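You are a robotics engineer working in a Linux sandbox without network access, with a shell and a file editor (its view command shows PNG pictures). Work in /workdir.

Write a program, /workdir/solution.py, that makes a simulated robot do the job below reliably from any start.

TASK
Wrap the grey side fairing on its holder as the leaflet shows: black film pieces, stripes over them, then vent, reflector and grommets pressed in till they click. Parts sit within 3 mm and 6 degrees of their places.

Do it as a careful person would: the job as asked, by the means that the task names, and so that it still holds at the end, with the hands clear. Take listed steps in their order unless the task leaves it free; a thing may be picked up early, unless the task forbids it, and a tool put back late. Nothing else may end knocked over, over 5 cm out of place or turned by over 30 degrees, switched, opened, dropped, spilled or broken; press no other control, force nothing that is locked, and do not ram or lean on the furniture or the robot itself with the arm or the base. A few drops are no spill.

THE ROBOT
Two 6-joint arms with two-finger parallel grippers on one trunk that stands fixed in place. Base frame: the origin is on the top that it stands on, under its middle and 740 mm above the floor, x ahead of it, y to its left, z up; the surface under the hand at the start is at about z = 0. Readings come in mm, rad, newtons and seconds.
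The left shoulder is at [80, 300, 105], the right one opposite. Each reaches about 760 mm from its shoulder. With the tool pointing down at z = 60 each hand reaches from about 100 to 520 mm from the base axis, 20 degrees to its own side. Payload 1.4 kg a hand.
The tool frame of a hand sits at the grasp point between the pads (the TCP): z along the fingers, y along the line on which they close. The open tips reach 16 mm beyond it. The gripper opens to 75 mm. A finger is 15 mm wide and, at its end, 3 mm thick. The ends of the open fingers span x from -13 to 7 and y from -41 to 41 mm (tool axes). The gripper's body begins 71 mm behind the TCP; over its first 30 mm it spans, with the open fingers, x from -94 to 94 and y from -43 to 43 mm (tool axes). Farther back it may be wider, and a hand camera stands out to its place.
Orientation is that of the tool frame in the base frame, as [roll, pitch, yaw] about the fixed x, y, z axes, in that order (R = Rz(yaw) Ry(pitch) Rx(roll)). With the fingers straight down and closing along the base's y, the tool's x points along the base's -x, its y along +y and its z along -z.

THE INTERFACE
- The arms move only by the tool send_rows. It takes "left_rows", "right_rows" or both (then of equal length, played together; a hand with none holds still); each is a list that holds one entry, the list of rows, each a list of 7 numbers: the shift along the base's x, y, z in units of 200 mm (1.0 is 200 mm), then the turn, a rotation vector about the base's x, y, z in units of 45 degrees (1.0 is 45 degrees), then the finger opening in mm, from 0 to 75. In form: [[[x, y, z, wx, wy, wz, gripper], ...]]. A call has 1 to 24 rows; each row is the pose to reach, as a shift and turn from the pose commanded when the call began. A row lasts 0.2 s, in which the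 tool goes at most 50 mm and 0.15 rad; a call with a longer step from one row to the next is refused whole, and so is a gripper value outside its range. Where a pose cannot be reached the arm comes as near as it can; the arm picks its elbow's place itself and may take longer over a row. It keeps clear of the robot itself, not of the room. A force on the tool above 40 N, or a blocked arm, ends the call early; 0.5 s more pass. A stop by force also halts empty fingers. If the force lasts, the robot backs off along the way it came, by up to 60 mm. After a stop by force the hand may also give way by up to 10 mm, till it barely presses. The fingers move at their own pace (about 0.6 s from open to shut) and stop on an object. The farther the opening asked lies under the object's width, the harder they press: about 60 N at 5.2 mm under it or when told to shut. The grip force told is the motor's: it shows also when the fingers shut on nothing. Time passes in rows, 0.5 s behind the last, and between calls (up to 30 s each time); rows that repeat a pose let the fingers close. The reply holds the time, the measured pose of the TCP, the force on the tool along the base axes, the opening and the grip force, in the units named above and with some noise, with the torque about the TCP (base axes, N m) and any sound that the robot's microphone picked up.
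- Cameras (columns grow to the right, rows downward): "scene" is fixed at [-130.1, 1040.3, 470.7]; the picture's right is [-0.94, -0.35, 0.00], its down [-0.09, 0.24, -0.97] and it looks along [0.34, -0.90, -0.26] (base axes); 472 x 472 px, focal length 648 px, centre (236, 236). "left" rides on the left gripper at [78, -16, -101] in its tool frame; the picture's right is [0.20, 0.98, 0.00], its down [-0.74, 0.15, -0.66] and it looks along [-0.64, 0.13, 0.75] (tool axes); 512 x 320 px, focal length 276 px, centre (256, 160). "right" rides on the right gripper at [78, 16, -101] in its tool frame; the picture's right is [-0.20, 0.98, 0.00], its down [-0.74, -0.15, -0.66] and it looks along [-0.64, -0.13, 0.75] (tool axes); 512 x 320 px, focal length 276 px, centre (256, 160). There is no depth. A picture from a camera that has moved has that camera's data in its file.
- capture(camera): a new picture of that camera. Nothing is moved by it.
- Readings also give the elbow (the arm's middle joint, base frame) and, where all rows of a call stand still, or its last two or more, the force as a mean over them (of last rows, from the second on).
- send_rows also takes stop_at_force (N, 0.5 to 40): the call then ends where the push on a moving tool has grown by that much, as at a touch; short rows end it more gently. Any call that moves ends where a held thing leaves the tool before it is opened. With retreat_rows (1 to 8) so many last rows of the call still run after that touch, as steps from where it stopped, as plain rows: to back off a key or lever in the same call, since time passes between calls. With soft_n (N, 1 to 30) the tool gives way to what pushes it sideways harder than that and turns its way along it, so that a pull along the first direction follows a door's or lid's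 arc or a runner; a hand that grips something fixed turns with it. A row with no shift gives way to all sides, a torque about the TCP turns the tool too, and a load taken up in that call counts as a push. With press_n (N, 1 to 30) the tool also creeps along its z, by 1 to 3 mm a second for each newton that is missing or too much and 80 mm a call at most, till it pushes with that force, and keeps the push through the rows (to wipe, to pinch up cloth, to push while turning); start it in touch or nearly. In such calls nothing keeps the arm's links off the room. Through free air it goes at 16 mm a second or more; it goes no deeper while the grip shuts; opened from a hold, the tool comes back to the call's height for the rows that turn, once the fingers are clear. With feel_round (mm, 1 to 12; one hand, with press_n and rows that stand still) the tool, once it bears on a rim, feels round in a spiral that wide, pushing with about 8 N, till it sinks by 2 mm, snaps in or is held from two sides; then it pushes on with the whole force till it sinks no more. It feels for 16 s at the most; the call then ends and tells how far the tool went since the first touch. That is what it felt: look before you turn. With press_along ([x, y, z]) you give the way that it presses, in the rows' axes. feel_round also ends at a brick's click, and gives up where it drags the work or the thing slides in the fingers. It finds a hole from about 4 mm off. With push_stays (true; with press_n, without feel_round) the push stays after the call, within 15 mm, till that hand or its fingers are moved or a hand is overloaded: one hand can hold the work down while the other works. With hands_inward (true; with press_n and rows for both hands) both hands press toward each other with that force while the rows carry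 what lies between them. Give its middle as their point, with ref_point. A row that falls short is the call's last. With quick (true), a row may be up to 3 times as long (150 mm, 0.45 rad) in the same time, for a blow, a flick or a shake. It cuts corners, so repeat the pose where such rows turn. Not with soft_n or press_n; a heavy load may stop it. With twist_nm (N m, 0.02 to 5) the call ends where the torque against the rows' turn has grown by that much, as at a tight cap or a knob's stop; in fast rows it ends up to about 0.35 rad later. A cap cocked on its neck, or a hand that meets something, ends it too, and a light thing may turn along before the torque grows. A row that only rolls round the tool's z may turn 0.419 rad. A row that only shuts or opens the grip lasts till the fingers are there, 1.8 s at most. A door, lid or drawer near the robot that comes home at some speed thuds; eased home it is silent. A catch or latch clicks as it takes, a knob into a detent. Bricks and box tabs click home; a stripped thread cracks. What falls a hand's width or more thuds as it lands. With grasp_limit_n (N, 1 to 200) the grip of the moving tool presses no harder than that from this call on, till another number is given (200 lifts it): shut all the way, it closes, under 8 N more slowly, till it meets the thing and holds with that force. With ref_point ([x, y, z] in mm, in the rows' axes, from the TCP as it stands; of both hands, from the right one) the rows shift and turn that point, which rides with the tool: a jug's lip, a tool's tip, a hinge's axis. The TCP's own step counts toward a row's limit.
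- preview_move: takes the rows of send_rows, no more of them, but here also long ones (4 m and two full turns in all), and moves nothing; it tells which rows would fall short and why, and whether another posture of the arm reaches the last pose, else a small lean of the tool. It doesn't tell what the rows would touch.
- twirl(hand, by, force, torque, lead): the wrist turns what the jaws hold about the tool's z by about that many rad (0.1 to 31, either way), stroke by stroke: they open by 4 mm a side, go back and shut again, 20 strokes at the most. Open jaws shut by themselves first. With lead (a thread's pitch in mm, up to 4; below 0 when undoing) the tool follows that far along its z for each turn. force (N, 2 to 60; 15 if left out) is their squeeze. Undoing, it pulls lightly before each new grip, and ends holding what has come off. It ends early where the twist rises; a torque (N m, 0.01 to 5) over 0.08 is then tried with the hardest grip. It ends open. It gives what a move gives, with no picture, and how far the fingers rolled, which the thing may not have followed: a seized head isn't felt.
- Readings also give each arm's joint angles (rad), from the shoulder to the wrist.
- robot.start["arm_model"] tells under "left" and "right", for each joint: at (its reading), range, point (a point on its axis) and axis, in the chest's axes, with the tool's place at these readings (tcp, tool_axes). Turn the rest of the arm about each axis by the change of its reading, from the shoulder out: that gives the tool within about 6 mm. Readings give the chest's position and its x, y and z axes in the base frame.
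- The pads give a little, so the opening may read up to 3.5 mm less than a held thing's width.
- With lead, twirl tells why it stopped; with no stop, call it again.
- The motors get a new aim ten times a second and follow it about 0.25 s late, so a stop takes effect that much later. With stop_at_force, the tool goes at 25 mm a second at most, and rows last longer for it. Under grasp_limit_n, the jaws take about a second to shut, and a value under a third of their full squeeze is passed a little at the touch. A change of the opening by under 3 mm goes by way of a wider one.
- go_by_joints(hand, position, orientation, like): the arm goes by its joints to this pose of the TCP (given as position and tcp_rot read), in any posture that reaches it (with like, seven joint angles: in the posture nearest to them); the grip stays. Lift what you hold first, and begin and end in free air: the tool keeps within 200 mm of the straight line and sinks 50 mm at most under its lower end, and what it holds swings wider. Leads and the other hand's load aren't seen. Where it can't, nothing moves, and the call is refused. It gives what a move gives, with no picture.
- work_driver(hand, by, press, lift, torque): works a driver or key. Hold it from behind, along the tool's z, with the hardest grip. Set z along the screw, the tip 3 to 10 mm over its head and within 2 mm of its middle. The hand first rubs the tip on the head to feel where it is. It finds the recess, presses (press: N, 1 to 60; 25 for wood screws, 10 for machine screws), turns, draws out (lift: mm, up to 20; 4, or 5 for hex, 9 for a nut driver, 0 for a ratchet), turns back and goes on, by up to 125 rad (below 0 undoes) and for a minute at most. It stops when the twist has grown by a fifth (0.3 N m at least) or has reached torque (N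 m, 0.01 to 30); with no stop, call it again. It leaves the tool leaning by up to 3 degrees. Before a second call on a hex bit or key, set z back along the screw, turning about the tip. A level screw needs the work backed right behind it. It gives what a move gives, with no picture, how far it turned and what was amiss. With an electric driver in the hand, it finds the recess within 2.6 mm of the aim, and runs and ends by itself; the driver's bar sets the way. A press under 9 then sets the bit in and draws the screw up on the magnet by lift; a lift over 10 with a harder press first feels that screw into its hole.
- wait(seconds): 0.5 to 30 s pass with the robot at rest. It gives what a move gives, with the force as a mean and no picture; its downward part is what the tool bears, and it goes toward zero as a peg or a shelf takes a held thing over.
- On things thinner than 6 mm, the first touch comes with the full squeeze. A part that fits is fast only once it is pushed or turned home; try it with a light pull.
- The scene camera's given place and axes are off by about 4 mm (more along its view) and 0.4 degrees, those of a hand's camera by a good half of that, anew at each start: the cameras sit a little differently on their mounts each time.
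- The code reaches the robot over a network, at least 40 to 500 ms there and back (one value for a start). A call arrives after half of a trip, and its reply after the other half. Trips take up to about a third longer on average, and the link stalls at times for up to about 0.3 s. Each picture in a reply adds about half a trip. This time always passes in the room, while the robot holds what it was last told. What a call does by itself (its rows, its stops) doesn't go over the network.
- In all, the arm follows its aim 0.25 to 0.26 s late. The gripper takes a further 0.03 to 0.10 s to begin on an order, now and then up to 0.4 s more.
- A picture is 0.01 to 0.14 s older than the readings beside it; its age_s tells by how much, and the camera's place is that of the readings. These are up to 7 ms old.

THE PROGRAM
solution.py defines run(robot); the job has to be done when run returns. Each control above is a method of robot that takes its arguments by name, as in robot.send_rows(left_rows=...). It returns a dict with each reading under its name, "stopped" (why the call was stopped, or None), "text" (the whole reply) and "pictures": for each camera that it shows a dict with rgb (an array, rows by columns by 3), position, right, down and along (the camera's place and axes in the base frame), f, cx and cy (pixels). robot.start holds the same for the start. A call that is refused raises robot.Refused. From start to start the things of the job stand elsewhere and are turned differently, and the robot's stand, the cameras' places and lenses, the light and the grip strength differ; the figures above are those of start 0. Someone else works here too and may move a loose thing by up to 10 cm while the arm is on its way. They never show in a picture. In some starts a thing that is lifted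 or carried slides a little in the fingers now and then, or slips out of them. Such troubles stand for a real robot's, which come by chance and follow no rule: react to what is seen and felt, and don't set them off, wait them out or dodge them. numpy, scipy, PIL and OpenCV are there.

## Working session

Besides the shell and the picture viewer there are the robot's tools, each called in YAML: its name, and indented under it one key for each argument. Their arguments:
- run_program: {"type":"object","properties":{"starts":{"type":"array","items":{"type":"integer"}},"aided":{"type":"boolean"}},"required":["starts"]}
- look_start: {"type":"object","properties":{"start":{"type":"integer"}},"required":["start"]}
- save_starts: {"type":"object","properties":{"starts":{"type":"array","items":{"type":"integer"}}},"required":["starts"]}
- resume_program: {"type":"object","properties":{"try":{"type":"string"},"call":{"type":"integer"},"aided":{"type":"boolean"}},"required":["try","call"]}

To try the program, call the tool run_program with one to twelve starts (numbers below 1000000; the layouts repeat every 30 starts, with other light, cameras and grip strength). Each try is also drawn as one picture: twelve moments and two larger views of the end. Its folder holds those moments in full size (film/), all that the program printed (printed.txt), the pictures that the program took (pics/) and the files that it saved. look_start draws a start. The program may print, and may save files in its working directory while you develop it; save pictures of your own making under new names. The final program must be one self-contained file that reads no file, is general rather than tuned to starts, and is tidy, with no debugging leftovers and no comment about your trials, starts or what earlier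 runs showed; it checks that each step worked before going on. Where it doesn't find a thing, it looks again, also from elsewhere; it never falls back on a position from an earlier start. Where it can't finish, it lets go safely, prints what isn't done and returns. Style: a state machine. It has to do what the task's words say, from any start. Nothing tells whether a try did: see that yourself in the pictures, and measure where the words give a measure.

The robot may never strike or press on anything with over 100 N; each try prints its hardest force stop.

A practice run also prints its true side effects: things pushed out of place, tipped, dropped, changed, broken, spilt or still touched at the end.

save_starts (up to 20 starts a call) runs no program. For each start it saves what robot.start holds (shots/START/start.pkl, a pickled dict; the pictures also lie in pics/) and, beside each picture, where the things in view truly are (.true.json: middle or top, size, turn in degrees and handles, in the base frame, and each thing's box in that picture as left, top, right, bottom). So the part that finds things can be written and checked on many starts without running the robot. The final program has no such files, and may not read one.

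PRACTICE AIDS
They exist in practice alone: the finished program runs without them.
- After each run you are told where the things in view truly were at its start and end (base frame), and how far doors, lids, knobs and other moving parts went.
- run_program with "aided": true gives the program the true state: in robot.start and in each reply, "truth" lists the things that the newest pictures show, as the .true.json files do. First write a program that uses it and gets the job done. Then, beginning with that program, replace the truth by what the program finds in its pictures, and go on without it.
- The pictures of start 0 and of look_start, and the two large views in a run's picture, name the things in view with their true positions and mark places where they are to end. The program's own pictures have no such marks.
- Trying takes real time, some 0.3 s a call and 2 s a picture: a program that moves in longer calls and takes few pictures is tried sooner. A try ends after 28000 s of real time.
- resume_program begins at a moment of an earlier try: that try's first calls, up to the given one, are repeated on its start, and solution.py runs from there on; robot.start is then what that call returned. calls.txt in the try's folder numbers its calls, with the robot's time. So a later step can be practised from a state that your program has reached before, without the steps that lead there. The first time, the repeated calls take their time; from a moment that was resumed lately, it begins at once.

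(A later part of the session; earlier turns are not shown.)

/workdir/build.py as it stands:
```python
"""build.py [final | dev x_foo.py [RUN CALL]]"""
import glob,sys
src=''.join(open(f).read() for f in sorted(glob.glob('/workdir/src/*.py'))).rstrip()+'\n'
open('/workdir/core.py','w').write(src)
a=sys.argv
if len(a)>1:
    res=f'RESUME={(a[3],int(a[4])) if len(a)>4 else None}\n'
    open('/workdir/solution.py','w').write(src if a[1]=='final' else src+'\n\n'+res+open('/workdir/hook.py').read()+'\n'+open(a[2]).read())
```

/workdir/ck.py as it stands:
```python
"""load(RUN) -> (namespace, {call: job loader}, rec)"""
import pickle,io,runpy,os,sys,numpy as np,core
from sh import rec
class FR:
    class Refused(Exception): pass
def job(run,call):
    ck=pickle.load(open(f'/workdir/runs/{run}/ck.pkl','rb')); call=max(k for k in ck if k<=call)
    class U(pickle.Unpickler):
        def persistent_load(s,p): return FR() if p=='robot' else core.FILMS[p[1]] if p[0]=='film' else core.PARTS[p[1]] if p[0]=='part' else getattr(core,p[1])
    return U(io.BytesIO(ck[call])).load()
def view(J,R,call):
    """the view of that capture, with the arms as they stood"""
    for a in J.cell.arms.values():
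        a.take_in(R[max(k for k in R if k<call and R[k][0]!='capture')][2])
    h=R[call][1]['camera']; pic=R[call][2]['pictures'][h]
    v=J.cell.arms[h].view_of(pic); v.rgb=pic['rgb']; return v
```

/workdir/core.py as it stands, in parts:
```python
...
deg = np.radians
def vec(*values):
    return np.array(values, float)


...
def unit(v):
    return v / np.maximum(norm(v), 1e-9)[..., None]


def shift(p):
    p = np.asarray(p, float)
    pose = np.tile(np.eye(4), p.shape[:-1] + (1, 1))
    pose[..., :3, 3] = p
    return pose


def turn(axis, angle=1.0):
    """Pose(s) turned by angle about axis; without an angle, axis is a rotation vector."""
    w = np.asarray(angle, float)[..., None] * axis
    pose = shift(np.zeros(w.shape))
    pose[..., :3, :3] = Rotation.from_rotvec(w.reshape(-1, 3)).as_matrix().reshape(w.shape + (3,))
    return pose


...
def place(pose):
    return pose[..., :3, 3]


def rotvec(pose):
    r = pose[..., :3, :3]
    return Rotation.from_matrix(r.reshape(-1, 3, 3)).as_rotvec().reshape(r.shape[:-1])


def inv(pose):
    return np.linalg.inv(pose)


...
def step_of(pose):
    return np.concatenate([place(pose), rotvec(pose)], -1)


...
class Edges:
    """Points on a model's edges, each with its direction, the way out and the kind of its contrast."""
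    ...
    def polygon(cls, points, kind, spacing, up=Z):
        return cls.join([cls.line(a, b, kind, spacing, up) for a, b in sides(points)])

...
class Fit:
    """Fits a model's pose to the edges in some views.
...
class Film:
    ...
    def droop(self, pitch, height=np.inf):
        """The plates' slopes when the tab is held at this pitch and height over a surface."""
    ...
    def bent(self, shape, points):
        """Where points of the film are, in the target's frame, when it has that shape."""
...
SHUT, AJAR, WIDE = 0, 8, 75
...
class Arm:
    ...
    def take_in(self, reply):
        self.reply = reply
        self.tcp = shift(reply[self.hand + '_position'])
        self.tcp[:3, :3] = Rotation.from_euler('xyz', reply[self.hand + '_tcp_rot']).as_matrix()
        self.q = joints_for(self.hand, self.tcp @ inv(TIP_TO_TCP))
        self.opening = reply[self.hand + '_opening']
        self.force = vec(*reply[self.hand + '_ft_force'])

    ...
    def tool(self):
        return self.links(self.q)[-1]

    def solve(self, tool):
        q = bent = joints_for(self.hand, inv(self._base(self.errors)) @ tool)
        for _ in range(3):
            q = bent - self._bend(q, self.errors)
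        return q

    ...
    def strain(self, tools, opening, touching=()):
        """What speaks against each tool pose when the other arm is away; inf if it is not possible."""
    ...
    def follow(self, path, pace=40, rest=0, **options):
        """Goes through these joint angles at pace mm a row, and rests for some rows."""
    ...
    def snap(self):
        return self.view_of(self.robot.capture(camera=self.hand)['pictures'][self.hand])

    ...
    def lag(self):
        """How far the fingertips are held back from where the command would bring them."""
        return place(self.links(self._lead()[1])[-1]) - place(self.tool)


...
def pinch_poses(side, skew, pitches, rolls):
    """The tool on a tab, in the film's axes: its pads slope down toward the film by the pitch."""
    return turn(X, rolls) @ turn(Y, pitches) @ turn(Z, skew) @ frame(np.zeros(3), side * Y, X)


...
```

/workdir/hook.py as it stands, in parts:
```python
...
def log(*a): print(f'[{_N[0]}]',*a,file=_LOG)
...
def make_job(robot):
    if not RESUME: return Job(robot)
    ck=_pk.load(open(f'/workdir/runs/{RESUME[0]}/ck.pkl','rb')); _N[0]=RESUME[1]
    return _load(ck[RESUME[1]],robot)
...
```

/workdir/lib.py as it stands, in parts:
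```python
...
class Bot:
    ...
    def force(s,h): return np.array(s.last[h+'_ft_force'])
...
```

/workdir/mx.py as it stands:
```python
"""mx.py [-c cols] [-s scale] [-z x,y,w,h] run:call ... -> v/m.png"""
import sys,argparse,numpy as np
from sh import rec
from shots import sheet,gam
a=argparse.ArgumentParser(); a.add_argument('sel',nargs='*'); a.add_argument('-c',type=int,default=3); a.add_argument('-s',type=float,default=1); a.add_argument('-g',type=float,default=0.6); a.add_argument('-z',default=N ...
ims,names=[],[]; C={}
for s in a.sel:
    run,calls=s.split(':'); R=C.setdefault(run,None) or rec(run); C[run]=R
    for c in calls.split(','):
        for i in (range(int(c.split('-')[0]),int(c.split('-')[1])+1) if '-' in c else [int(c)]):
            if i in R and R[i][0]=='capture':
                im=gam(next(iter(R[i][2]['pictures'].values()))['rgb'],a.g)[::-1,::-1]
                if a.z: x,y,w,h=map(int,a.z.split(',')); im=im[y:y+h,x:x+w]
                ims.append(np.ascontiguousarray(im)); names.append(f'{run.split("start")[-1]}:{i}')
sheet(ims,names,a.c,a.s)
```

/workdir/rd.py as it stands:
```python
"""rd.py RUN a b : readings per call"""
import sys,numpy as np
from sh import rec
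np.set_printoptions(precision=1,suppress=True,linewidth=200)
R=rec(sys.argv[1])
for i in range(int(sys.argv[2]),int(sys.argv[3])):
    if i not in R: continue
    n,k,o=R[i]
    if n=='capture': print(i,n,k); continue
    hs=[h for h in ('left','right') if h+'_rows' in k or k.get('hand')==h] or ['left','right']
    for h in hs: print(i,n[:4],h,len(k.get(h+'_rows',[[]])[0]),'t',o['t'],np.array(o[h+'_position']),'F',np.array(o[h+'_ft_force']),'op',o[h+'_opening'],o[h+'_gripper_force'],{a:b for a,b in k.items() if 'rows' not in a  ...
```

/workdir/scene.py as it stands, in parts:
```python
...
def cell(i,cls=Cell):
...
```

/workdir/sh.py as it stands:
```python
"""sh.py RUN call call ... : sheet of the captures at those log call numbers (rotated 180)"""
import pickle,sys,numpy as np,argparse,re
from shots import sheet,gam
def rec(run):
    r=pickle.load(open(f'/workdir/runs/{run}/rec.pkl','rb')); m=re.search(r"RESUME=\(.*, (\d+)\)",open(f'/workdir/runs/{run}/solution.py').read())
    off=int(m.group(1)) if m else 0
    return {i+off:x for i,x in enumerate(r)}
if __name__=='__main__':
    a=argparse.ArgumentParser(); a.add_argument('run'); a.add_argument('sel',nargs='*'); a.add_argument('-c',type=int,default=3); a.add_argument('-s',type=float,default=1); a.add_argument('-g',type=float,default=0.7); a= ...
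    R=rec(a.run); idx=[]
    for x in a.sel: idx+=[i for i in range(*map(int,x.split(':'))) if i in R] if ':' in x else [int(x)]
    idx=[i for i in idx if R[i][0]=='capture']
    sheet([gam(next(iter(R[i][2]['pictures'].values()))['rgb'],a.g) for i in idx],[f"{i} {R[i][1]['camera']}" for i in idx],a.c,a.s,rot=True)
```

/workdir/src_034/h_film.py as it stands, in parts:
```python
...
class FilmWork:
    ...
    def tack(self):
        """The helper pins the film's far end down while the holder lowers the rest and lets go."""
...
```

```bash
cd /workdir; python3 rd.py 052_start73 164 192 | cut -c1-170; ls runs/052_start73/pics | tail -12; python3 mx.py -c 3 -s 1 052_start73:162,166,189,191,195,197
```

```text
164 send right 10 t 339.5 [ 315.1 -208.6  112.5] F [ 1.9 -0.2  0.2] op 4.5 0.2 {} 
165 send right 2 t 340.7 [ 315.2 -208.7  113.5] F [-0.3 -0.9  1.3] op 0.0 54.6 {} 
166 capture {'camera': 'right'}
167 send right 2 t 342.0 [ 316.8 -209.8  116.9] F [-2.2  1.9 -1.6] op 0.0 54.3 {} 
168 send right 3 t 343.2 [ 319.7 -210.4  113.9] F [-4.8 -1.1 -1.5] op 0.0 54.7 {} 
169 send right 4 t 344.6 [ 318.7 -212.3  114.4] F [-1.8  1.   0.2] op 0.0 54.8 {} 
170 send right 6 t 346.5 [ 321.6 -206.   116.3] F [-8.3 -0.5 -0.7] op 0.4 55.8 {} 
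171 send right 7 t 348.5 [ 320.  -211.2  116.3] F [-0.6  0.4  0.4] op 0.0 56.3 {} 
172 send right 7 t 350.5 [ 328.3 -204.4  128.5] F [ 0.6 -1.7  1. ] op 0.0 54.2 {} 
173 send right 6 t 352.3 [ 334.2 -210.8  129.9] F [-2.4  1.8 -1.3] op 0.0 56.2 {} 
174 send right 4 t 353.7 [ 332.5 -212.6  129.7] F [0.5 0.7 0.2] op 0.8 55.5 {} 
175 send right 6 t 355.6 [ 336.7 -206.9  137.1] F [ 0.2 -0.7 -0.6] op 0.0 54.9 {} 
176 send right 5 t 357.1 [ 340.7 -213.   138.7] F [ 1.4  0.6 -1.7] op 0.0 55.1 {} 
177 send right 4 t 358.6 [ 338.6 -215.5  138.9] F [0.1 2.5 1.1] op 0.4 55.8 {} 
178 send right 6 t 360.4 [ 344.5 -203.6  149.2] F [ 0.4 -0.6 -0.8] op 0.0 54.1 {} 
179 send right 7 t 362.4 [ 337.9 -212.9  138.1] F [ 0.4  0.8 -0.2] op 0.1 56.1 {} 
180 send right 7 t 364.4 [ 346.3 -204.   151.8] F [-0.8 -1.1 -0.6] op 0.0 54.4 {} 
181 send right 8 t 366.6 [ 338.5 -215.4  137.7] F [ 1.9  2.7 -0.7] op 1.1 56.2 {} 
182 send right 9 t 369.0 [ 346.5 -199.1  153.4] F [-0.7  0.4 -0.9] op 0.0 55.2 {} 
183 send right 10 t 371.6 [ 337.5 -214.6  138.6] F [ 1.1  1.3 -0.8] op 1.6 56.2 {} 
184 send right 11 t 374.4 [ 346.9 -199.9  152.8] F [ 0.4  0.2 -2.5] op 0.0 55.3 {} 
185 send right 10 t 377.1 [ 350.8 -208.1  155.8] F [ 0.4  2.1 -0.8] op 0.0 55.4 {} 
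186 send right 14 t 380.5 [ 421.6 -216.5  275.3] F [-1.6  0.  -2. ] op 0.0 54.3 {} 
187 send right 2 t 381.7 [ 422.2 -217.5  275.4] F [2.1 1.4 2.4] op 4.0 0.6 {} 
188 send right 2 t 382.7 [ 422.5 -217.4  275.2] F [ 0.8  0.3 -0.2] op 0.0 43.6 {} 
189 capture {'camera': 'right'}
190 send right 20 t 387.7 [210.6  80.7 221.4] F [-0.2 -0.3  0.6] op 0.0 43.5 {} 
191 capture {'camera': 'right'}
224_right.json
224_right.png
226_right.json
226_right.png
231_left.json
231_left.png
233_left.json
233_left.png
235_left.json
235_left.png
237_left.json
237_left.png
```

View /workdir/v/m.png

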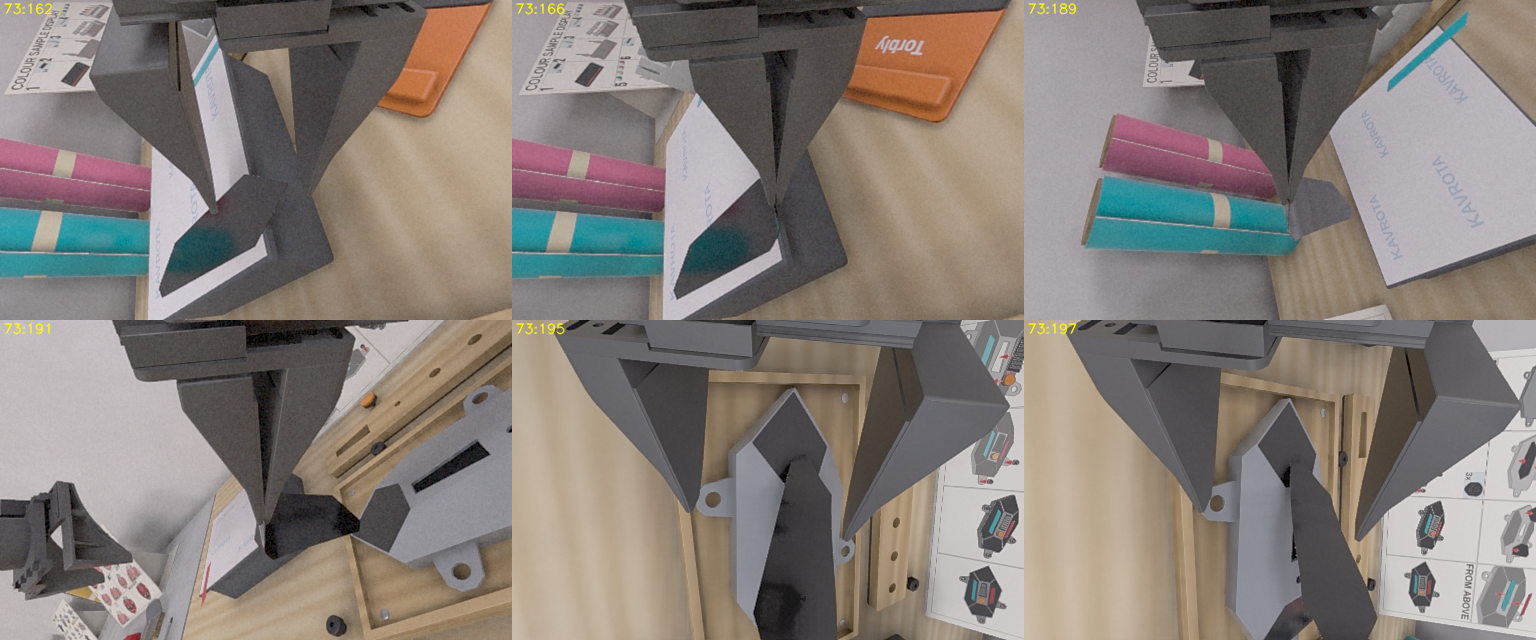

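```bash
cd /workdir; for d in runs/046_* runs/052_*; do echo -n "$(basename $d): "; grep -E "STATE peel|lags|^\S+ plan" $d/log.txt | awk '/plan/{for(i=1;i<=NF;i++) if($i=="skew") sk=$(i+1); p=$6} /STATE peel/{printf "%s t%d %s s%s ",$4,$NF,p,sk} /lags/{$1="";$2=""; gsub(/ /,""); printf "%s | ",$0}'; echo; done
```

```text
046_start0: long t128 [35. s0 [3,1,2,2,1,1] | teal t258 [40. s-10 [2,1,0,1,3,2] | short t357 [35. s-10 [9,0,1,1,1,1] | 
046_start20: long t119 [35. s0 [4,13,3,2,1,1] | teal t259 [35. s-20 [1,1,0,1,0,1] | short t344 [35. s0 [9,0,1,2,2,1] | 
046_start30: tapered t120 [50. s-20 [3,2,2,1,2,1] | red t256 [45. s-10 [1,1,1,1,2,1] | pointed t344 [55. s0 [0,1,0,1,0,0] | 
046_start35: tapered t141 [35. s20 [1,1,1,2,0,1] | red t276 [35. s0 [0,1,2,0,2,0] | pointed t380 [40. s0 [1,0,1,2,3,1] | 
046_start40: tapered t118 [35. s-10 [5,20,7,5,3,2] | red t260 [35. s0 [2,0,0,0,0,0] | pointed t346 [35. s0 [1,1,1,2,1,2] | 
046_start55: tapered t127 [35. s20 [2,1,0,1,3,2] | red t271 [50. s0 [0,1,3,3,3,3] | pointed t364 [50. s-20 [0,1,1,0,1,1] | 
046_start6: long t129 [35. s0 [4,18,3,1,3,0] | teal t260 [35. s0 [1,1,0,1,0,1] | short t338 [35. s-10 [7,3,1,0,1,0] | 
046_start61: pointed t129 [35. s0 [4,2,2,2,2,1] | short t247 [35. s0 [11,6,3,2,1,1] | long t376 [35. s0 [0,1,0,1,1,0] | 
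046_start67: pointed t105 [35. s10 [0,0,0,1,1,3] | short t220 [35. s-30 [9,1,0,1,1,1] | long t351 [35. s0 [4,2,1,3,3,1] | 
046_start74: 
046_start86: pointed t142 [45. s-10 [1,1,0,3,1,1] | short t266 [35. s0 [7,2,1,1,0,0] | long t390 [35. s0 [5,18,5,4,3,1] | 
046_start9: long t121 [35. s20 [2,3,1,2,1,1] | 
052_start0: long t128 [35. s20 [0,2,1,1,1,0] | teal t280 [45. s15 [1,2,0,1,2,1] | short t388 [35. s-5 [9,2,2,1,1,1] | 
052_start20: long t123 [35. s20 [2,1,2,3,2,1] | teal t272 [40. s10 [2,2,1,2,2,3] | short t377 [35. s-5 [9,0,1,0,0,0] | 
052_start30: tapered t127 [55. s-10 [1,0,1,1,1,1] | 
052_start39: tapered t126 [35. s40 [4,1,1,0,2,2] | 
052_start40: tapered t120 [35. s15 [4,1,1,2,2,2] | red t272 [35. s5 [1,1,1,1,0,0] | pointed t364 [35. s-15 [1,1,0,1,0,1] | 
052_start55: tapered t121 [35. s20 [1,0,1,2,1,1] | red t272 [50. s5 [2,2,1,1,1,0] | 
052_start6: long t125 [35. s0 [1,1,1,0,1,0] | teal t265 [35. s0 [2,1,0,0,1,1] | short t361 [35. s-10 [8,1,1,0,0,2] | 
052_start61: pointed t129 [35. s0 [2,0,1,1,1,2] | short t247 [35. s-5 [9,3,2,5,3,5] | long t384 [35. s0 [4,19,6,8,2,2,2] | 
052_start67: pointed t111 [35. s10 [0,1,1,1,2,2] | short t230 [35. s-25 [9,1,1,1,1,1] | long t368 [35. s5 [1,2,1,1,1,1] | 
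052_start73: pointed t112 [35. s15 [1,1,3,1,2,0] | short t219 [35. s-5 [5,19,2,1,1,1] | long t340 [35. s5 [5,20,7,8,9,5,0] | 
052_start74: pointed t106 [35. s0 [1,1,0,1,0,1] | short t205 [35. s-15 [6,0,1,1,1,1] | long t327 [35. s0 [5,19,1,2,2,0] | 
052_start9: long t120 [35. s20 [2,3,0,2,1,1] | teal t264 [35. s0 [0,1,1,1,1,1] | short t352 [35. s-20 [9,3,1,1,1,2] | 
```

```bash
cd /workdir; for s in 61 74 67; do grep -E "lags|STATE land|meas S" runs/052_start$s/log.txt | grep -B2 -A2 "land long" | cut -c1-120; done; python3 mx.py -c 4 -s 2 -z 200,140,190,170 052_start73:189 052_start61:191 052_start74:180 052_start67:181 052_start73:191 052_start61:193 052_start74:182 052_start67:183
```

```text
[139] meas S-1.00 r0 tip   0.7   0.2 tab   0.6   0.1  -0.7 hd -0.2 sl -0 off [2.4 1.9 0.6] skew -3 F
[193] lags [4, 19, 6, 8, 2, 2, 2]
[195] STATE land long film t 431.7
[199] meas S0.35 r0 tip  -2.4  14.6 tab  -2.5  -0.9  -1.2 hd  8.7 sl 26 off [0. 0. 0.] skew 0 F
[201] meas S0.35 r1 tip  -3.0   5.7 tab  -4.1   9.6  -1.0 hd  0.2 sl 27 off [1.5 7.8 0.6] skew -7 F
[135] meas S-1.00 r0 tip   0.3  -0.1 tab  -0.0  -0.5  -1.1 hd  0.3 sl -1 off [ 1.7 -0.4  0.9] skew -12 F
[181] lags [5, 19, 1, 2, 2, 0]
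[183] STATE land long film t 350.0
[187] meas S0.35 r0 tip  -1.6   0.8 tab  -3.6   0.5  -1.6 hd  0.6 sl 29 off [0. 0. 0.] skew 0 F
[189] meas S0.00 r1 tip  -0.1  -0.0 tab  -0.9   0.4  -1.0 hd -0.4 sl 12 off [1.6 0.1 0.8] skew 0 F
[134] meas S-1.00 r0 tip  -0.4   0.5 tab  -0.5   0.4  -0.7 hd -0.1 sl  1 off [1.5 0.1 1.5] skew -23 F
[181] lags [1, 2, 1, 1, 1, 1]
[183] STATE land long film t 384.7
[187] meas S0.35 r0 tip  -6.0  -2.6 tab  -5.0  -0.9   1.0 hd -0.8 sl 30 off [0. 0. 0.] skew 5 F
[189] meas S0.35 r1 tip   2.1  -0.5 tab   1.1   0.8  -0.2 hd -0.0 sl 28 off [ 6.   1.4 -0.5] skew 5 F
```

View /workdir/v/m.png

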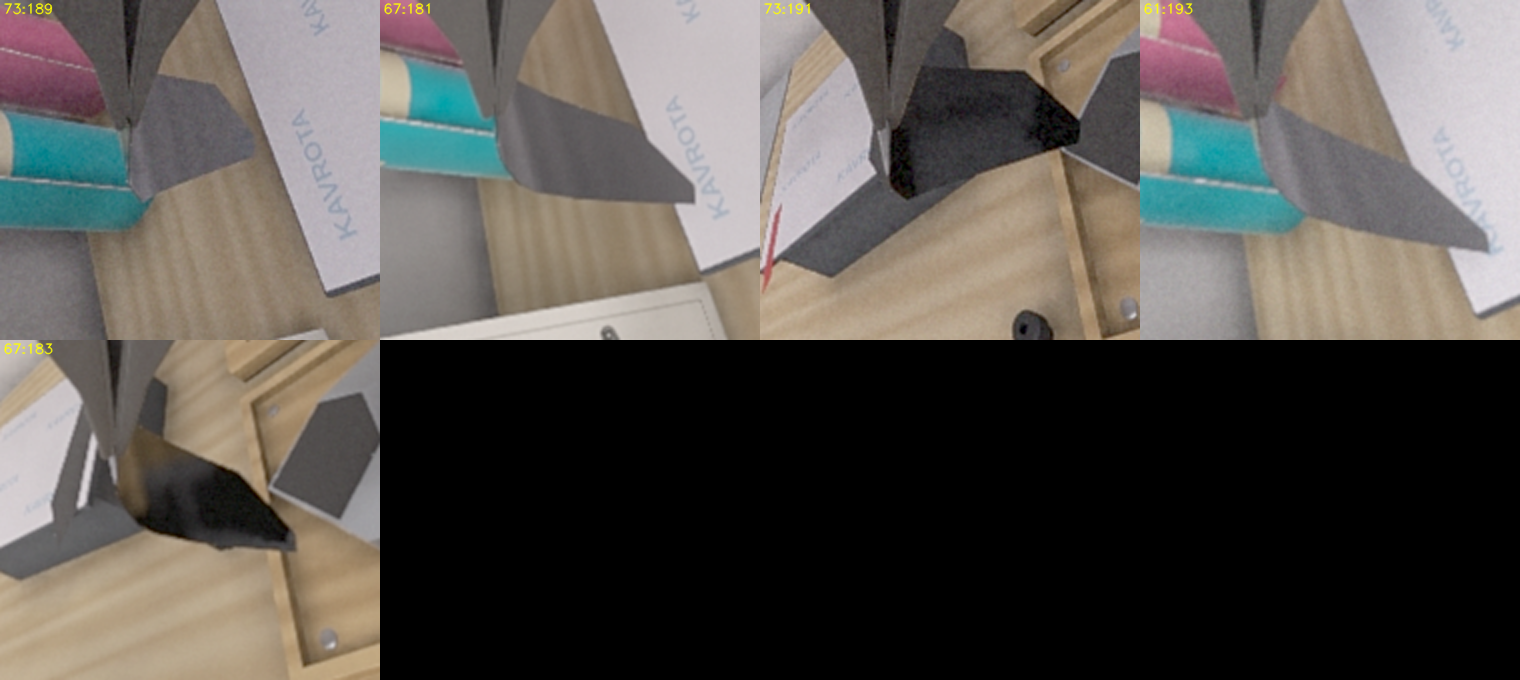

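```bash
cd /workdir; python3 - <<'E'
from ck import *
from core import *
np.set_printoptions(precision=1,suppress=True,linewidth=200)
for run,c0,c1 in (('052_start73',166,172),('052_start74',168,176),('052_start67',172,178)):
    J=job(run,c0+1); R=rec(run); w=J.work; a=w.holder; tab=J.cell.blocks['right']@w.film.on_liner@shift(w.film.hold)
    print(run,J.state.__name__)
    for k in range(c0-4,c1+1):
        if R[k][0]=='capture': continue
        a.take_in(R[k][2]); T=inv(tab)@a.tool@inv(pinch_poses(w.side,w.skew,0,0))
        print(k,len(R[k][1]['right_rows'][0]),place(T),np.degrees(rotvec(T)),a.force@tab[:3,:3],a.opening)
E
```

```text
052_start73 peel
163 5 [11.7  0.9 -1.1] [ 0.  34.8 -0.1] [-0.7 -0.3 -0.1] 44.2
164 10 [ 1.  -0.1  6.2] [-0.1 35.   0.2] [ 1.9 -0.   0.2] 4.5
165 2 [ 1.1 -0.2  7.2] [-0.1 35.   0.2] [-0.2 -0.9  1.3] 0.0
167 2 [ 2.  -1.1 10.6] [-0.2 36.2  0.2] [-2.4  1.7 -1.6] 0.0
168 3 [ 3.6 -1.6  7.7] [-0.7 38.5  0.2] [-4.7 -1.5 -1.5] 0.0
169 4 [ 3.2 -1.1  8. ] [ 3.7 38.3  2.6] [-1.9  0.8  0.2] 0.0
170 6 [ 5.   0.3 10.8] [-5.  38.6 -2. ] [-8.2 -1.3 -0.7] 0.4
171 7 [ 5.1  0.9 10. ] [ 5.3 37.5  3.7] [-0.6  0.3  0.4] 0.0
172 7 [12.8  1.9 23.3] [-8.4 35.5 -2.3] [ 0.8 -1.6  1. ] 0.0
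052_start74 peel
164 6 [2.4 1.3 4.6] [-0.2 35.2 -0.2] [-0.2  0.4  0.4] 44.5
166 5 [10.7 -0.  -2.1] [-0.2 35.3  0.2] [-0.4 -0.1 -0.1] 44.5
167 10 [2.2 0.5 6.4] [ 0.  34.8 -0.1] [-1.9 -0.8 -1.4] 3.7
168 2 [2.1 0.5 6.8] [ 0.1 34.8 -0. ] [-1.1 -0.4  0.2] 0.0
170 2 [ 2.6 -0.3 10.7] [ 0.  36.   0.1] [-1.9  0.3  0.2] 0.0
171 3 [ 3.9 -0.7  7.9] [-0.1 38.5  0.3] [-4.9  0.8 -1.1] 0.0
172 4 [ 4.2 -0.1  9.3] [ 4.1 38.1  2.6] [-2.3  2.6  1.5] 0.0
173 6 [10.4 -0.5 17.9] [-6.9 36.5 -1.9] [-0.5 -1.2  0.3] 0.0
174 7 [14.  -0.4 24.1] [ 8.7 34.9  2.6] [-0.1 -0.1 -0.2] 0.0
175 6 [23.7  0.  33.2] [ 3.8 35.1 -0.6] [-0.  -1.6 -0.6] 0.0
176 2 [30.4 -1.2 41.9] [ 3.9 35.4 -1. ] [-2.1 -1.6 -2. ] 0.0
052_start67 pinch
169 6 [2.  1.2 6.2] [-0.2 34.8  0.1] [-0.6  0.6  0.6] 43.7
171 5 [12.7  1.8 -0.1] [-0.3 35.1  0.1] [-0.  -0.1 -0.7] 43.7
172 10 [2.2 0.7 4.6] [-0.  35.2  0.1] [ 0.4  0.1 -0.7] 3.1
173 2 [2.5 0.3 6.8] [ 0.2 34.6  0.3] [-1.4 -1.2 -0.5] 0.3
175 2 [ 5.2  1.9 15. ] [ 0.5 35.4  0.5] [-0.8  2.2 -1. ] 0.0
176 3 [12.3  2.1 24.2] [ 0.7 35.2  0.5] [-1.1 -3.   0.1] 0.0
177 2 [21.7  2.4 31.8] [ 0.5 35.2  0.5] [-0.  -0.2 -1.6] 0.0
178 3 [29.2  2.3 40.9] [ 0.4 35.1  0.5] [ 0.3 -1.  -0. ] 0.0
```

```bash
cd /workdir; grep -n "STATE peel" runs/052_start6/log.txt runs/052_start73/log.txt runs/052_start74/log.txt; cat > x_tilt.py <<'E'

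@dev
def run(robot):
    job=make_job(robot); w=job.work; a=w.holder; f=w.film
    tab=job.cell.blocks[a.hand]@f.on_liner@shift(f.hold)
    def pose(p,up):
        p=deg(p); return tab@shift(f.hinge*vec(1-np.cos(p),0,np.sin(p))+vec(up*up/45,0,up))@pinch_poses(w.side,w.skew,p,0)
    def show(s):
        T=inv(tab)@a.tool@inv(pinch_poses(w.side,w.skew,0,0)); print(s,place(T).round(1),np.degrees(rotvec(T)).round(1),'lag',(a.lag()@tab[:3,:3]).round(1))
    for p in (35,45,55,62,70):
        if not np.isfinite(a.strain(pose(p,7)[None],SHUT)[0]): print('no',p); break
        last=p
        a.follow(a.solve(pose(p,7)[None]),pace=10,rest=1,in_air=False); show(p)
    for up in (11,16):
        a.follow(a.solve(pose(last,up)[None]),pace=6,rest=1,in_air=False); show(up)
    a.snap()
E
git -C /workdir status >/dev/null 2>&1; python3 build.py dev x_tilt.py 052_start73 166
```

```text
runs/052_start6/log.txt:35:[60] STATE peel long film t 125.7
runs/052_start6/log.txt:73:[123] STATE peel teal stripe t 265.5
runs/052_start6/log.txt:107:[176] STATE peel short film t 361.5
runs/052_start73/log.txt:36:[56] STATE peel pointed film t 112.5
runs/052_start73/log.txt:66:[110] STATE peel short film t 219.0
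runs/052_start73/log.txt:101:[166] STATE peel long film t 340.7
runs/052_start74/log.txt:35:[59] STATE peel pointed film t 106.0
runs/052_start74/log.txt:65:[111] STATE peel short film t 205.7
runs/052_start74/log.txt:98:[169] STATE peel long film t 327.7
```

resume_program:
  try: "052_start73"
  call: 166

```text
start 73: the program ran to its end; ended at 350 s after 8 calls; force stops 0; side effects: wp front is still touched; picture: runs/053_start73/film.png
truly, at the start (base frame, mm): long black film piece middle [407.0, -217.0, 70.0], turned 177.0 degrees; teal vinyl stripe middle [366.0, -372.0, 70.0], turned 177.0 degrees; tapered black film piece middle [400.0, 248.0, 70.0], turned 4.0 degrees; red vinyl stripe middle [352.0, 406.0, 70.0], turned 4.0 degrees; pointed black film piece middle [356.0, 330.0, 70.0], turned 4.0 degrees; short black film piece middle [350.0, -295.0, 70.0], turned 177.0 degrees; black vent grille middle [149.0, 255.0, 10.0], turned 45.0 degrees; orange reflector middle [535.0, 70.0, 10.0], turned -136.0 degrees; rubber grommet middle [248.0, 195.0, 9.0], turned 51.0 degrees; rubber grommet middle [430.0, 86.0, 9.0], turned 29.0 degrees; rubber grommet middle [522.0, -113.0, 9.0], turned 31.0 degrees; liner block middle [426.0, 327.0, 35.0], turned -86.0 degrees; liner block middle [427.0, -291.0, 35.0], turned -93.0 degrees; orange felt squeegee middle [262.0, -289.0, 5.0], turned -61.0 degrees; stepped side panel middle [394.0, -470.0, 64.0], turned -90.0 degrees; stepped side panel middle [394.0, -515.0, 64.0], turned -90.0 degrees
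truly, at the end (base frame, mm): long black film piece middle [417.0, -217.0, 89.0], turned 177.0 degrees; teal vinyl stripe middle [366.0, -372.0, 70.0], turned 177.0 degrees; tapered black film piece middle [400.0, 248.0, 70.0], turned 4.0 degrees; red vinyl stripe middle [352.0, 406.0, 70.0], turned 4.0 degrees; pointed black film piece middle [313.0, 105.0, 34.0], turned -90.0 degrees; short black film piece middle [321.0, -66.0, 33.0], turned -89.0 degrees; rubber grommet middle [248.0, 195.0, 9.0], turned 51.0 degrees; rubber grommet middle [430.0, 86.0, 9.0], turned 29.0 degrees; liner block middle [427.0, -291.0, 35.0], turned -93.0 degrees; orange felt squeegee middle [262.0, -289.0, 5.0], turned -61.0 degrees; liner block middle [425.0, 327.0, 35.0], turned -86.0 degrees; grey side fairing middle [317.0, 10.0, 27.0], turned -90.0 degrees; stepped side panel middle [394.0, -470.0, 64.0], turned -90.0 degrees; fittings board middle [475.0, 20.0, 8.0], turned -90.0 degrees; stepped side panel middle [394.0, -515.0, 64.0], turned -90.0 degrees; slotted rack middle [385.0, -515.0, 9.0], turned -90.0 degrees
35 [ 1.5 -0.4  9.7] [ 0.1 35.4 -0. ] lag [1.  0.4 2.4]
45 [ 2.2 -1.2 11.2] [ 0.1 45.6 -0.2] lag [0.8 0.3 1.5]
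55 [ 3.2 -1.1 11.8] [ 0.  55.5 -0.2] lag [1.6 0.7 2.7]
62 [ 4.2 -1.3 13.4] [-0.1 62.6 -0.2] lag [0.8 0.2 1.2]
70 [ 5.1 -1.  14. ] [-0.1 70.7 -0.1] lag [0.9 0.2 1.1]
11 [ 6.  -0.5 16.9] [-0.1 70.6 -0.2] lag [2.3 0.8 2.9]
16 [ 9.6 -1.2 23.5] [-0.1 70.4 -0. ] lag [1.5 0.3 1.2]
```

```bash
cd /workdir; sed -i 's/for p in (35,45,55,62,70):/for p in (35,45,55,62,70,78):/; s/for up in (11,16):/for up in (11,16,20):/' x_tilt.py; python3 build.py dev x_tilt.py 052_start6 176
```

```text
(no output)
```

resume_program:
  try: "052_start6"
  call: 176

```text
start 6: the program ran to its end; ended at 374 s after 10 calls; force stops 0; side effects: wp tail is still touched; picture: runs/054_start6/film.png
truly, at the start (base frame, mm): long black film piece middle [424.0, -256.0, 70.0], turned 174.0 degrees; teal vinyl stripe middle [376.0, -408.0, 70.0], turned 174.0 degrees; tapered black film piece middle [445.0, 241.0, 70.0], turned 5.0 degrees; red vinyl stripe middle [393.0, 398.0, 70.0], turned 5.0 degrees; pointed black film piece middle [399.0, 322.0, 70.0], turned 5.0 degrees; short black film piece middle [364.0, -331.0, 70.0], turned 174.0 degrees; black vent grille middle [355.0, 158.0, 10.0], turned -35.0 degrees; orange reflector middle [225.0, -232.0, 10.0], turned -76.0 degrees; rubber grommet middle [532.0, -121.0, 9.0], turned -19.0 degrees; rubber grommet middle [274.0, -319.0, 18.0], turned -133.0 degrees; liner block middle [441.0, -331.0, 35.0], turned -96.0 degrees; liner block middle [468.0, 321.0, 35.0], turned -85.0 degrees; orange felt squeegee middle [257.0, -331.0, 5.0], turned -100.0 degrees; stepped side panel middle [394.0, -520.0, 64.0], turned -90.0 degrees; grey side fairing middle [318.0, -41.0, 27.0], turned -90.0 degrees; slotted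 rack middle [385.0, -565.0, 9.0], turned -90.0 degrees
truly, at the end (base frame, mm): long black film piece middle [282.0, -30.0, 35.0], turned -90.0 degrees; teal vinyl stripe middle [291.0, -31.0, 39.0], turned -90.0 degrees; tapered black film piece middle [445.0, 241.0, 70.0], turned 5.0 degrees; red vinyl stripe middle [393.0, 398.0, 70.0], turned 5.0 degrees; pointed black film piece middle [399.0, 322.0, 70.0], turned 5.0 degrees; short black film piece middle [368.0, -331.0, 84.0], turned 175.0 degrees; black vent grille middle [355.0, 158.0, 10.0], turned -35.0 degrees; orange reflector middle [225.0, -232.0, 10.0], turned -76.0 degrees; rubber grommet middle [274.0, -319.0, 18.0], turned -133.0 degrees; liner block middle [440.0, -330.0, 38.0], turned -95.0 degrees; orange felt squeegee middle [257.0, -331.0, 5.0], turned -100.0 degrees; stepped side panel middle [394.0, -520.0, 64.0], turned -90.0 degrees; liner block middle [468.0, 321.0, 35.0], turned -85.0 degrees; stepped side panel middle [394.0, -565.0, 64.0], turned -90.0 degrees; slotted rack middle [385.0, -565.0, 9.0], turned -90.0 degrees; grey side fairing middle [318.0, -41.0, 27.0], turned -90.0 degrees
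35 [-0.2 -0.3  6.6] [ 0.  35.9 -0. ] lag [2.2 0.  4.4]
45 [0.5 0.3 7.4] [ 0.  46.1  0.2] lag [2.5 0.  4.3]
55 [2.1 0.  8.4] [ 0.1 56.1 -0. ] lag [ 2.7 -0.1  4.3]
62 [ 2.7 -0.4  8.9] [-0.  62.8 -0.1] lag [3.3 0.  5.6]
70 [4.  0.4 9.5] [-0.1 71.1  0.1] lag [3.1 0.  4.5]
78 [ 5.3 -0.9  9.6] [ 0.1 78.9 -0.2] lag [3.3 0.2 5.3]
11 [ 5.5 -0.3  9.7] [ 0.  79.7 -0.1] lag [ 4.8  0.3 10.6]
16 [ 6.6  0.2 12.7] [-0.1 80.2 -0.1] lag [ 6.5  0.4 10.6]
20 [ 8.6 -0.9 16.6] [ 0.1 80.7 -0.2] lag [ 6.5  0.3 10.4]
```

```bash
cd /workdir
cat > t_held.py <<'E'
from ck import *
from core import *
import glob,re,sys
np.set_printoptions(precision=1,suppress=True,linewidth=200)
def fit_held(view, film, plate):
    """By how much the hanging film has turned in the fingers, or None if it does not show."""
    flat = Edges.polygon(film.outline, film.kind, 2)
    flat = flat[flat.points[:, 0] > film.held + 3]
    fits = {}
    for angle in deg(np.arange(-48, 49, 3)):
        pose = plate @ turn(Z, angle)
        pitch = np.round(np.arctan2(-pose[2, 0], pose[2, 2]) * 25) / 25
        shape = np.r_[0, 0, 0, 0, film.droop(pitch)]
        points, along, outward = (film.bent(shape, flat.points + 0.3 * way) for way in (0, flat.along, flat.outward))
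        edges = Edges(points - film.bent(shape, film.hold), unit(along - points), unit(outward - points), flat.kinds)
        fits[angle] = Fit([view], lambda v, p: edges, pose @ turn(Y, -pitch), (1.5, 1.5, 0.7, 0.004, 0.05, 0.004), (9, 6, 4, 3, 2))
        fits[angle].d=step_of(inv(pose @ turn(Y, -pitch))@fits[angle].pose)*(1,1,1,57,57,57)
    return fits
for d in sorted(glob.glob(sys.argv[1])):
    run=d[5:]; L=open(d+'/log.txt').read(); R=rec(run)
    for m in re.finditer(r'\[(\d+)\] STATE carry (\w+)',L):
        c=int(m.group(1)); J=job(run,c); w=J.work; v=view(J,R,c)
        rest=L[m.end():]; e=re.search(r'STATE pin |Traceback',rest); sk=re.findall(r'meas S.*hd +(\S+) .*skew (\S+)',rest[:e.start() if e else None])
        fits=fit_held(v,w.film,v.tool@inv(pinch_poses(w.side,w.skew,0,0)))
        o=sorted(fits,key=lambda a:-fits[a].found)
        print(run,c,m.group(2),w.side,'skew %.0f'%np.degrees(w.skew),'first hd',sk[0][0] if sk else None,'last skew',sk[-1][1] if sk else None,'|',*['%.0f:%d/%d'%(np.degrees(a),fits[a].found,fits[a].seen) for a in o[:4]],fits[o[0]].d,flush=True)
E
python3 t_held.py 'runs/052_*'
```

```text
052_start0 70 long 1 skew 20 first hd 0.8 last skew 20 | 0:122/129 -3:111/129 3:82/127 -6:49/130 [ 1.5 -2.1 -0.6 -0.3 -0.4  0. ]
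052_start0 133 teal 1 skew 15 first hd -0.5 last skew 16 | 0:27/65 3:22/69 6:19/71 -3:17/61 [ 0.5  1.4 -0.2  0.  -8.7  0.1]
052_start0 195 short 1 skew -5 first hd 1.8 last skew -7 | -3:31/39 -6:30/38 0:30/41 -15:28/33 [-0.8  0.6 -0.2  0.   0.7 -0. ]
052_start20 66 long 1 skew 20 first hd 2.0 last skew 18 | 0:123/129 3:101/128 -3:95/129 -6:48/129 [ 1.  -1.1 -0.7 -0.  -1.6  0.1]
052_start20 131 teal 1 skew 10 first hd 0.6 last skew 10 | -6:46/61 -3:44/65 -9:43/58 0:41/63 [-3.8 -0.2 -0.8  0.1 -3.3  0.1]
052_start20 192 short 1 skew -5 first hd -0.5 last skew -5 | -9:32/37 -6:32/38 0:32/42 -3:31/40 [-0.4  1.3 -0.2  0.   1.  -0. ]
052_start30 68 tapered 1 skew -10 first hd 4.0 last skew -14 | 3:107/116 0:87/121 6:82/110 -3:65/127 [-1.2 -3.   0.8  0.1 -1.7  0. ]
052_start39 65 tapered 1 skew 40 first hd 7.7 last skew 35 | 6:135/136 9:135/135 12:113/134 3:108/137 [ 3.   0.6 -0.2  0.3 -1.8  0.1]
052_start40 66 tapered 1 skew 15 first hd -0.9 last skew 16 | 0:133/136 3:111/135 -3:107/137 6:55/134 [ 2.8 -1.4 -0.8 -0.1 -1.   0.1]
052_start40 137 red -1 skew 5 first hd 1.2 last skew 4 | -48:0/59 -45:0/59 -42:0/59 -39:0/59 [ 0.  0.  0. -0.  0. -0.]
052_start40 187 pointed -1 skew -15 first hd 0.5 last skew -15 | 30:30/37 18:29/42 24:29/39 27:29/37 [-2.9 -0.9 -0.6  0.1 -4.9 -0.1]
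052_start55 65 tapered 1 skew 20 first hd -0.1 last skew 20 | 0:134/135 3:127/134 -3:120/136 6:45/133 [ 1.3 -0.3 -0.   0.1 -1.  -0. ]
052_start55 125 red 1 skew 5 first hd 10.3 last skew -1 | -48:0/20 -45:0/23 -42:0/27 -39:0/28 [-0.  0.  0.  0. -0.  0.]
052_start6 67 long 1 skew 0 first hd 1.4 last skew -1 | 0:127/134 -3:104/135 3:98/134 6:67/136 [ 1.1 -0.8 -0.3 -0.1 -1.2  0.1]
052_start6 130 teal 1 skew 0 first hd -1.0 last skew 1 | -3:62/69 0:59/67 -6:58/70 -9:55/63 [-2.3  0.4 -0.5  0.1  1.   0.1]
052_start6 187 short 1 skew -10 first hd -2.0 last skew -8 | 6:45/46 9:45/49 3:44/44 0:42/44 [-0.4 -0.8  0.1  0.   2.  -0.1]
052_start61 69 pointed -1 skew 0 first hd 3.3 last skew -2 | -18:36/67 36:31/39 -24:30/71 42:30/36 [-1.5  2.5  0.2  0.1 -7.1 -0.1]
052_start61 126 short 1 skew -5 first hd -4.6 last skew -3 | 9:36/44 6:35/44 0:34/40 3:34/42 [-1.2 -2.9  0.4 -0.1  1.8 -0.1]
052_start61 193 long 1 skew 0 first hd 8.7 last skew -6 | 6:122/136 3:116/137 0:81/137 9:81/135 [ 1.  -1.3  0.6 -0.4 -0.1 -0.3]
052_start67 65 pointed 1 skew 10 first hd 4.2 last skew 6 | 0:44/62 3:43/62 6:42/63 9:39/63 [-1.3  1.3 -1.  -0.2 -4.2  0.3]
052_start67 121 short 1 skew -25 first hd -2.1 last skew -23 | -12:42/45 -15:40/44 -18:38/42 -21:35/40 [-1.  -0.  -0.2 -0.1  2.2  0. ]
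052_start67 181 long 1 skew 5 first hd -0.8 last skew 5 | 0:132/134 -3:115/134 3:85/132 -6:57/134 [ 0.3 -2.2 -0.2 -0.3 -1.4  0. ]
052_start73 65 pointed -1 skew 15 first hd 0.6 last skew 15 | -21:43/68 -12:43/73 -15:42/74 -18:41/70 [ 0.3 -0.5 -0.2 -0.2 -5.1  0.2]
052_start73 121 short 1 skew -5 first hd -1.4 last skew -3 | 12:45/46 6:43/44 9:43/45 3:41/42 [ 0.1 -0.9  0.2  0.   3.2 -0.1]
052_start73 189 long 1 skew 5 first hd None last skew None | -24:47/127 -21:43/126 -15:31/125 -9:31/130 [1.3 5.  0.2 0.4 0.6 0.1]
052_start74 68 pointed -1 skew 0 first hd 4.6 last skew -5 | -12:42/65 -15:34/66 -9:32/64 9:31/55 [-1.3  1.  -0.   0.  -6.7 -0. ]
052_start74 122 short 1 skew -15 first hd -4.0 last skew -12 | -3:42/44 -6:41/43 0:35/46 3:31/47 [-1.3 -2.9  0.3 -0.1  0.4  0.1]
052_start74 181 long 1 skew 0 first hd 0.6 last skew 0 | 6:62/138 9:55/138 15:40/140 12:38/140 [ 0.6 -0.1  0.1 -0.  -1.9 -0. ]
052_start9 66 long 1 skew 20 first hd 1.7 last skew 19 | 0:121/128 3:103/128 -3:85/129 -6:39/127 [ 0.6  0.4 -0.1  0.2 -1.5  0.1]
052_start9 133 teal 1 skew 0 first hd -0.7 last skew 1 | -3:65/73 0:61/71 -6:60/69 -9:58/67 [-1.8  1.7 -0.5  0.1  0.7  0. ]
052_start9 187 short -1 skew -20 first hd -0.8 last skew -20 | -6:37/54 -3:37/53 0:36/52 3:34/52 [-2.   2.4 -0.5  0.   0.4  0.1]
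```

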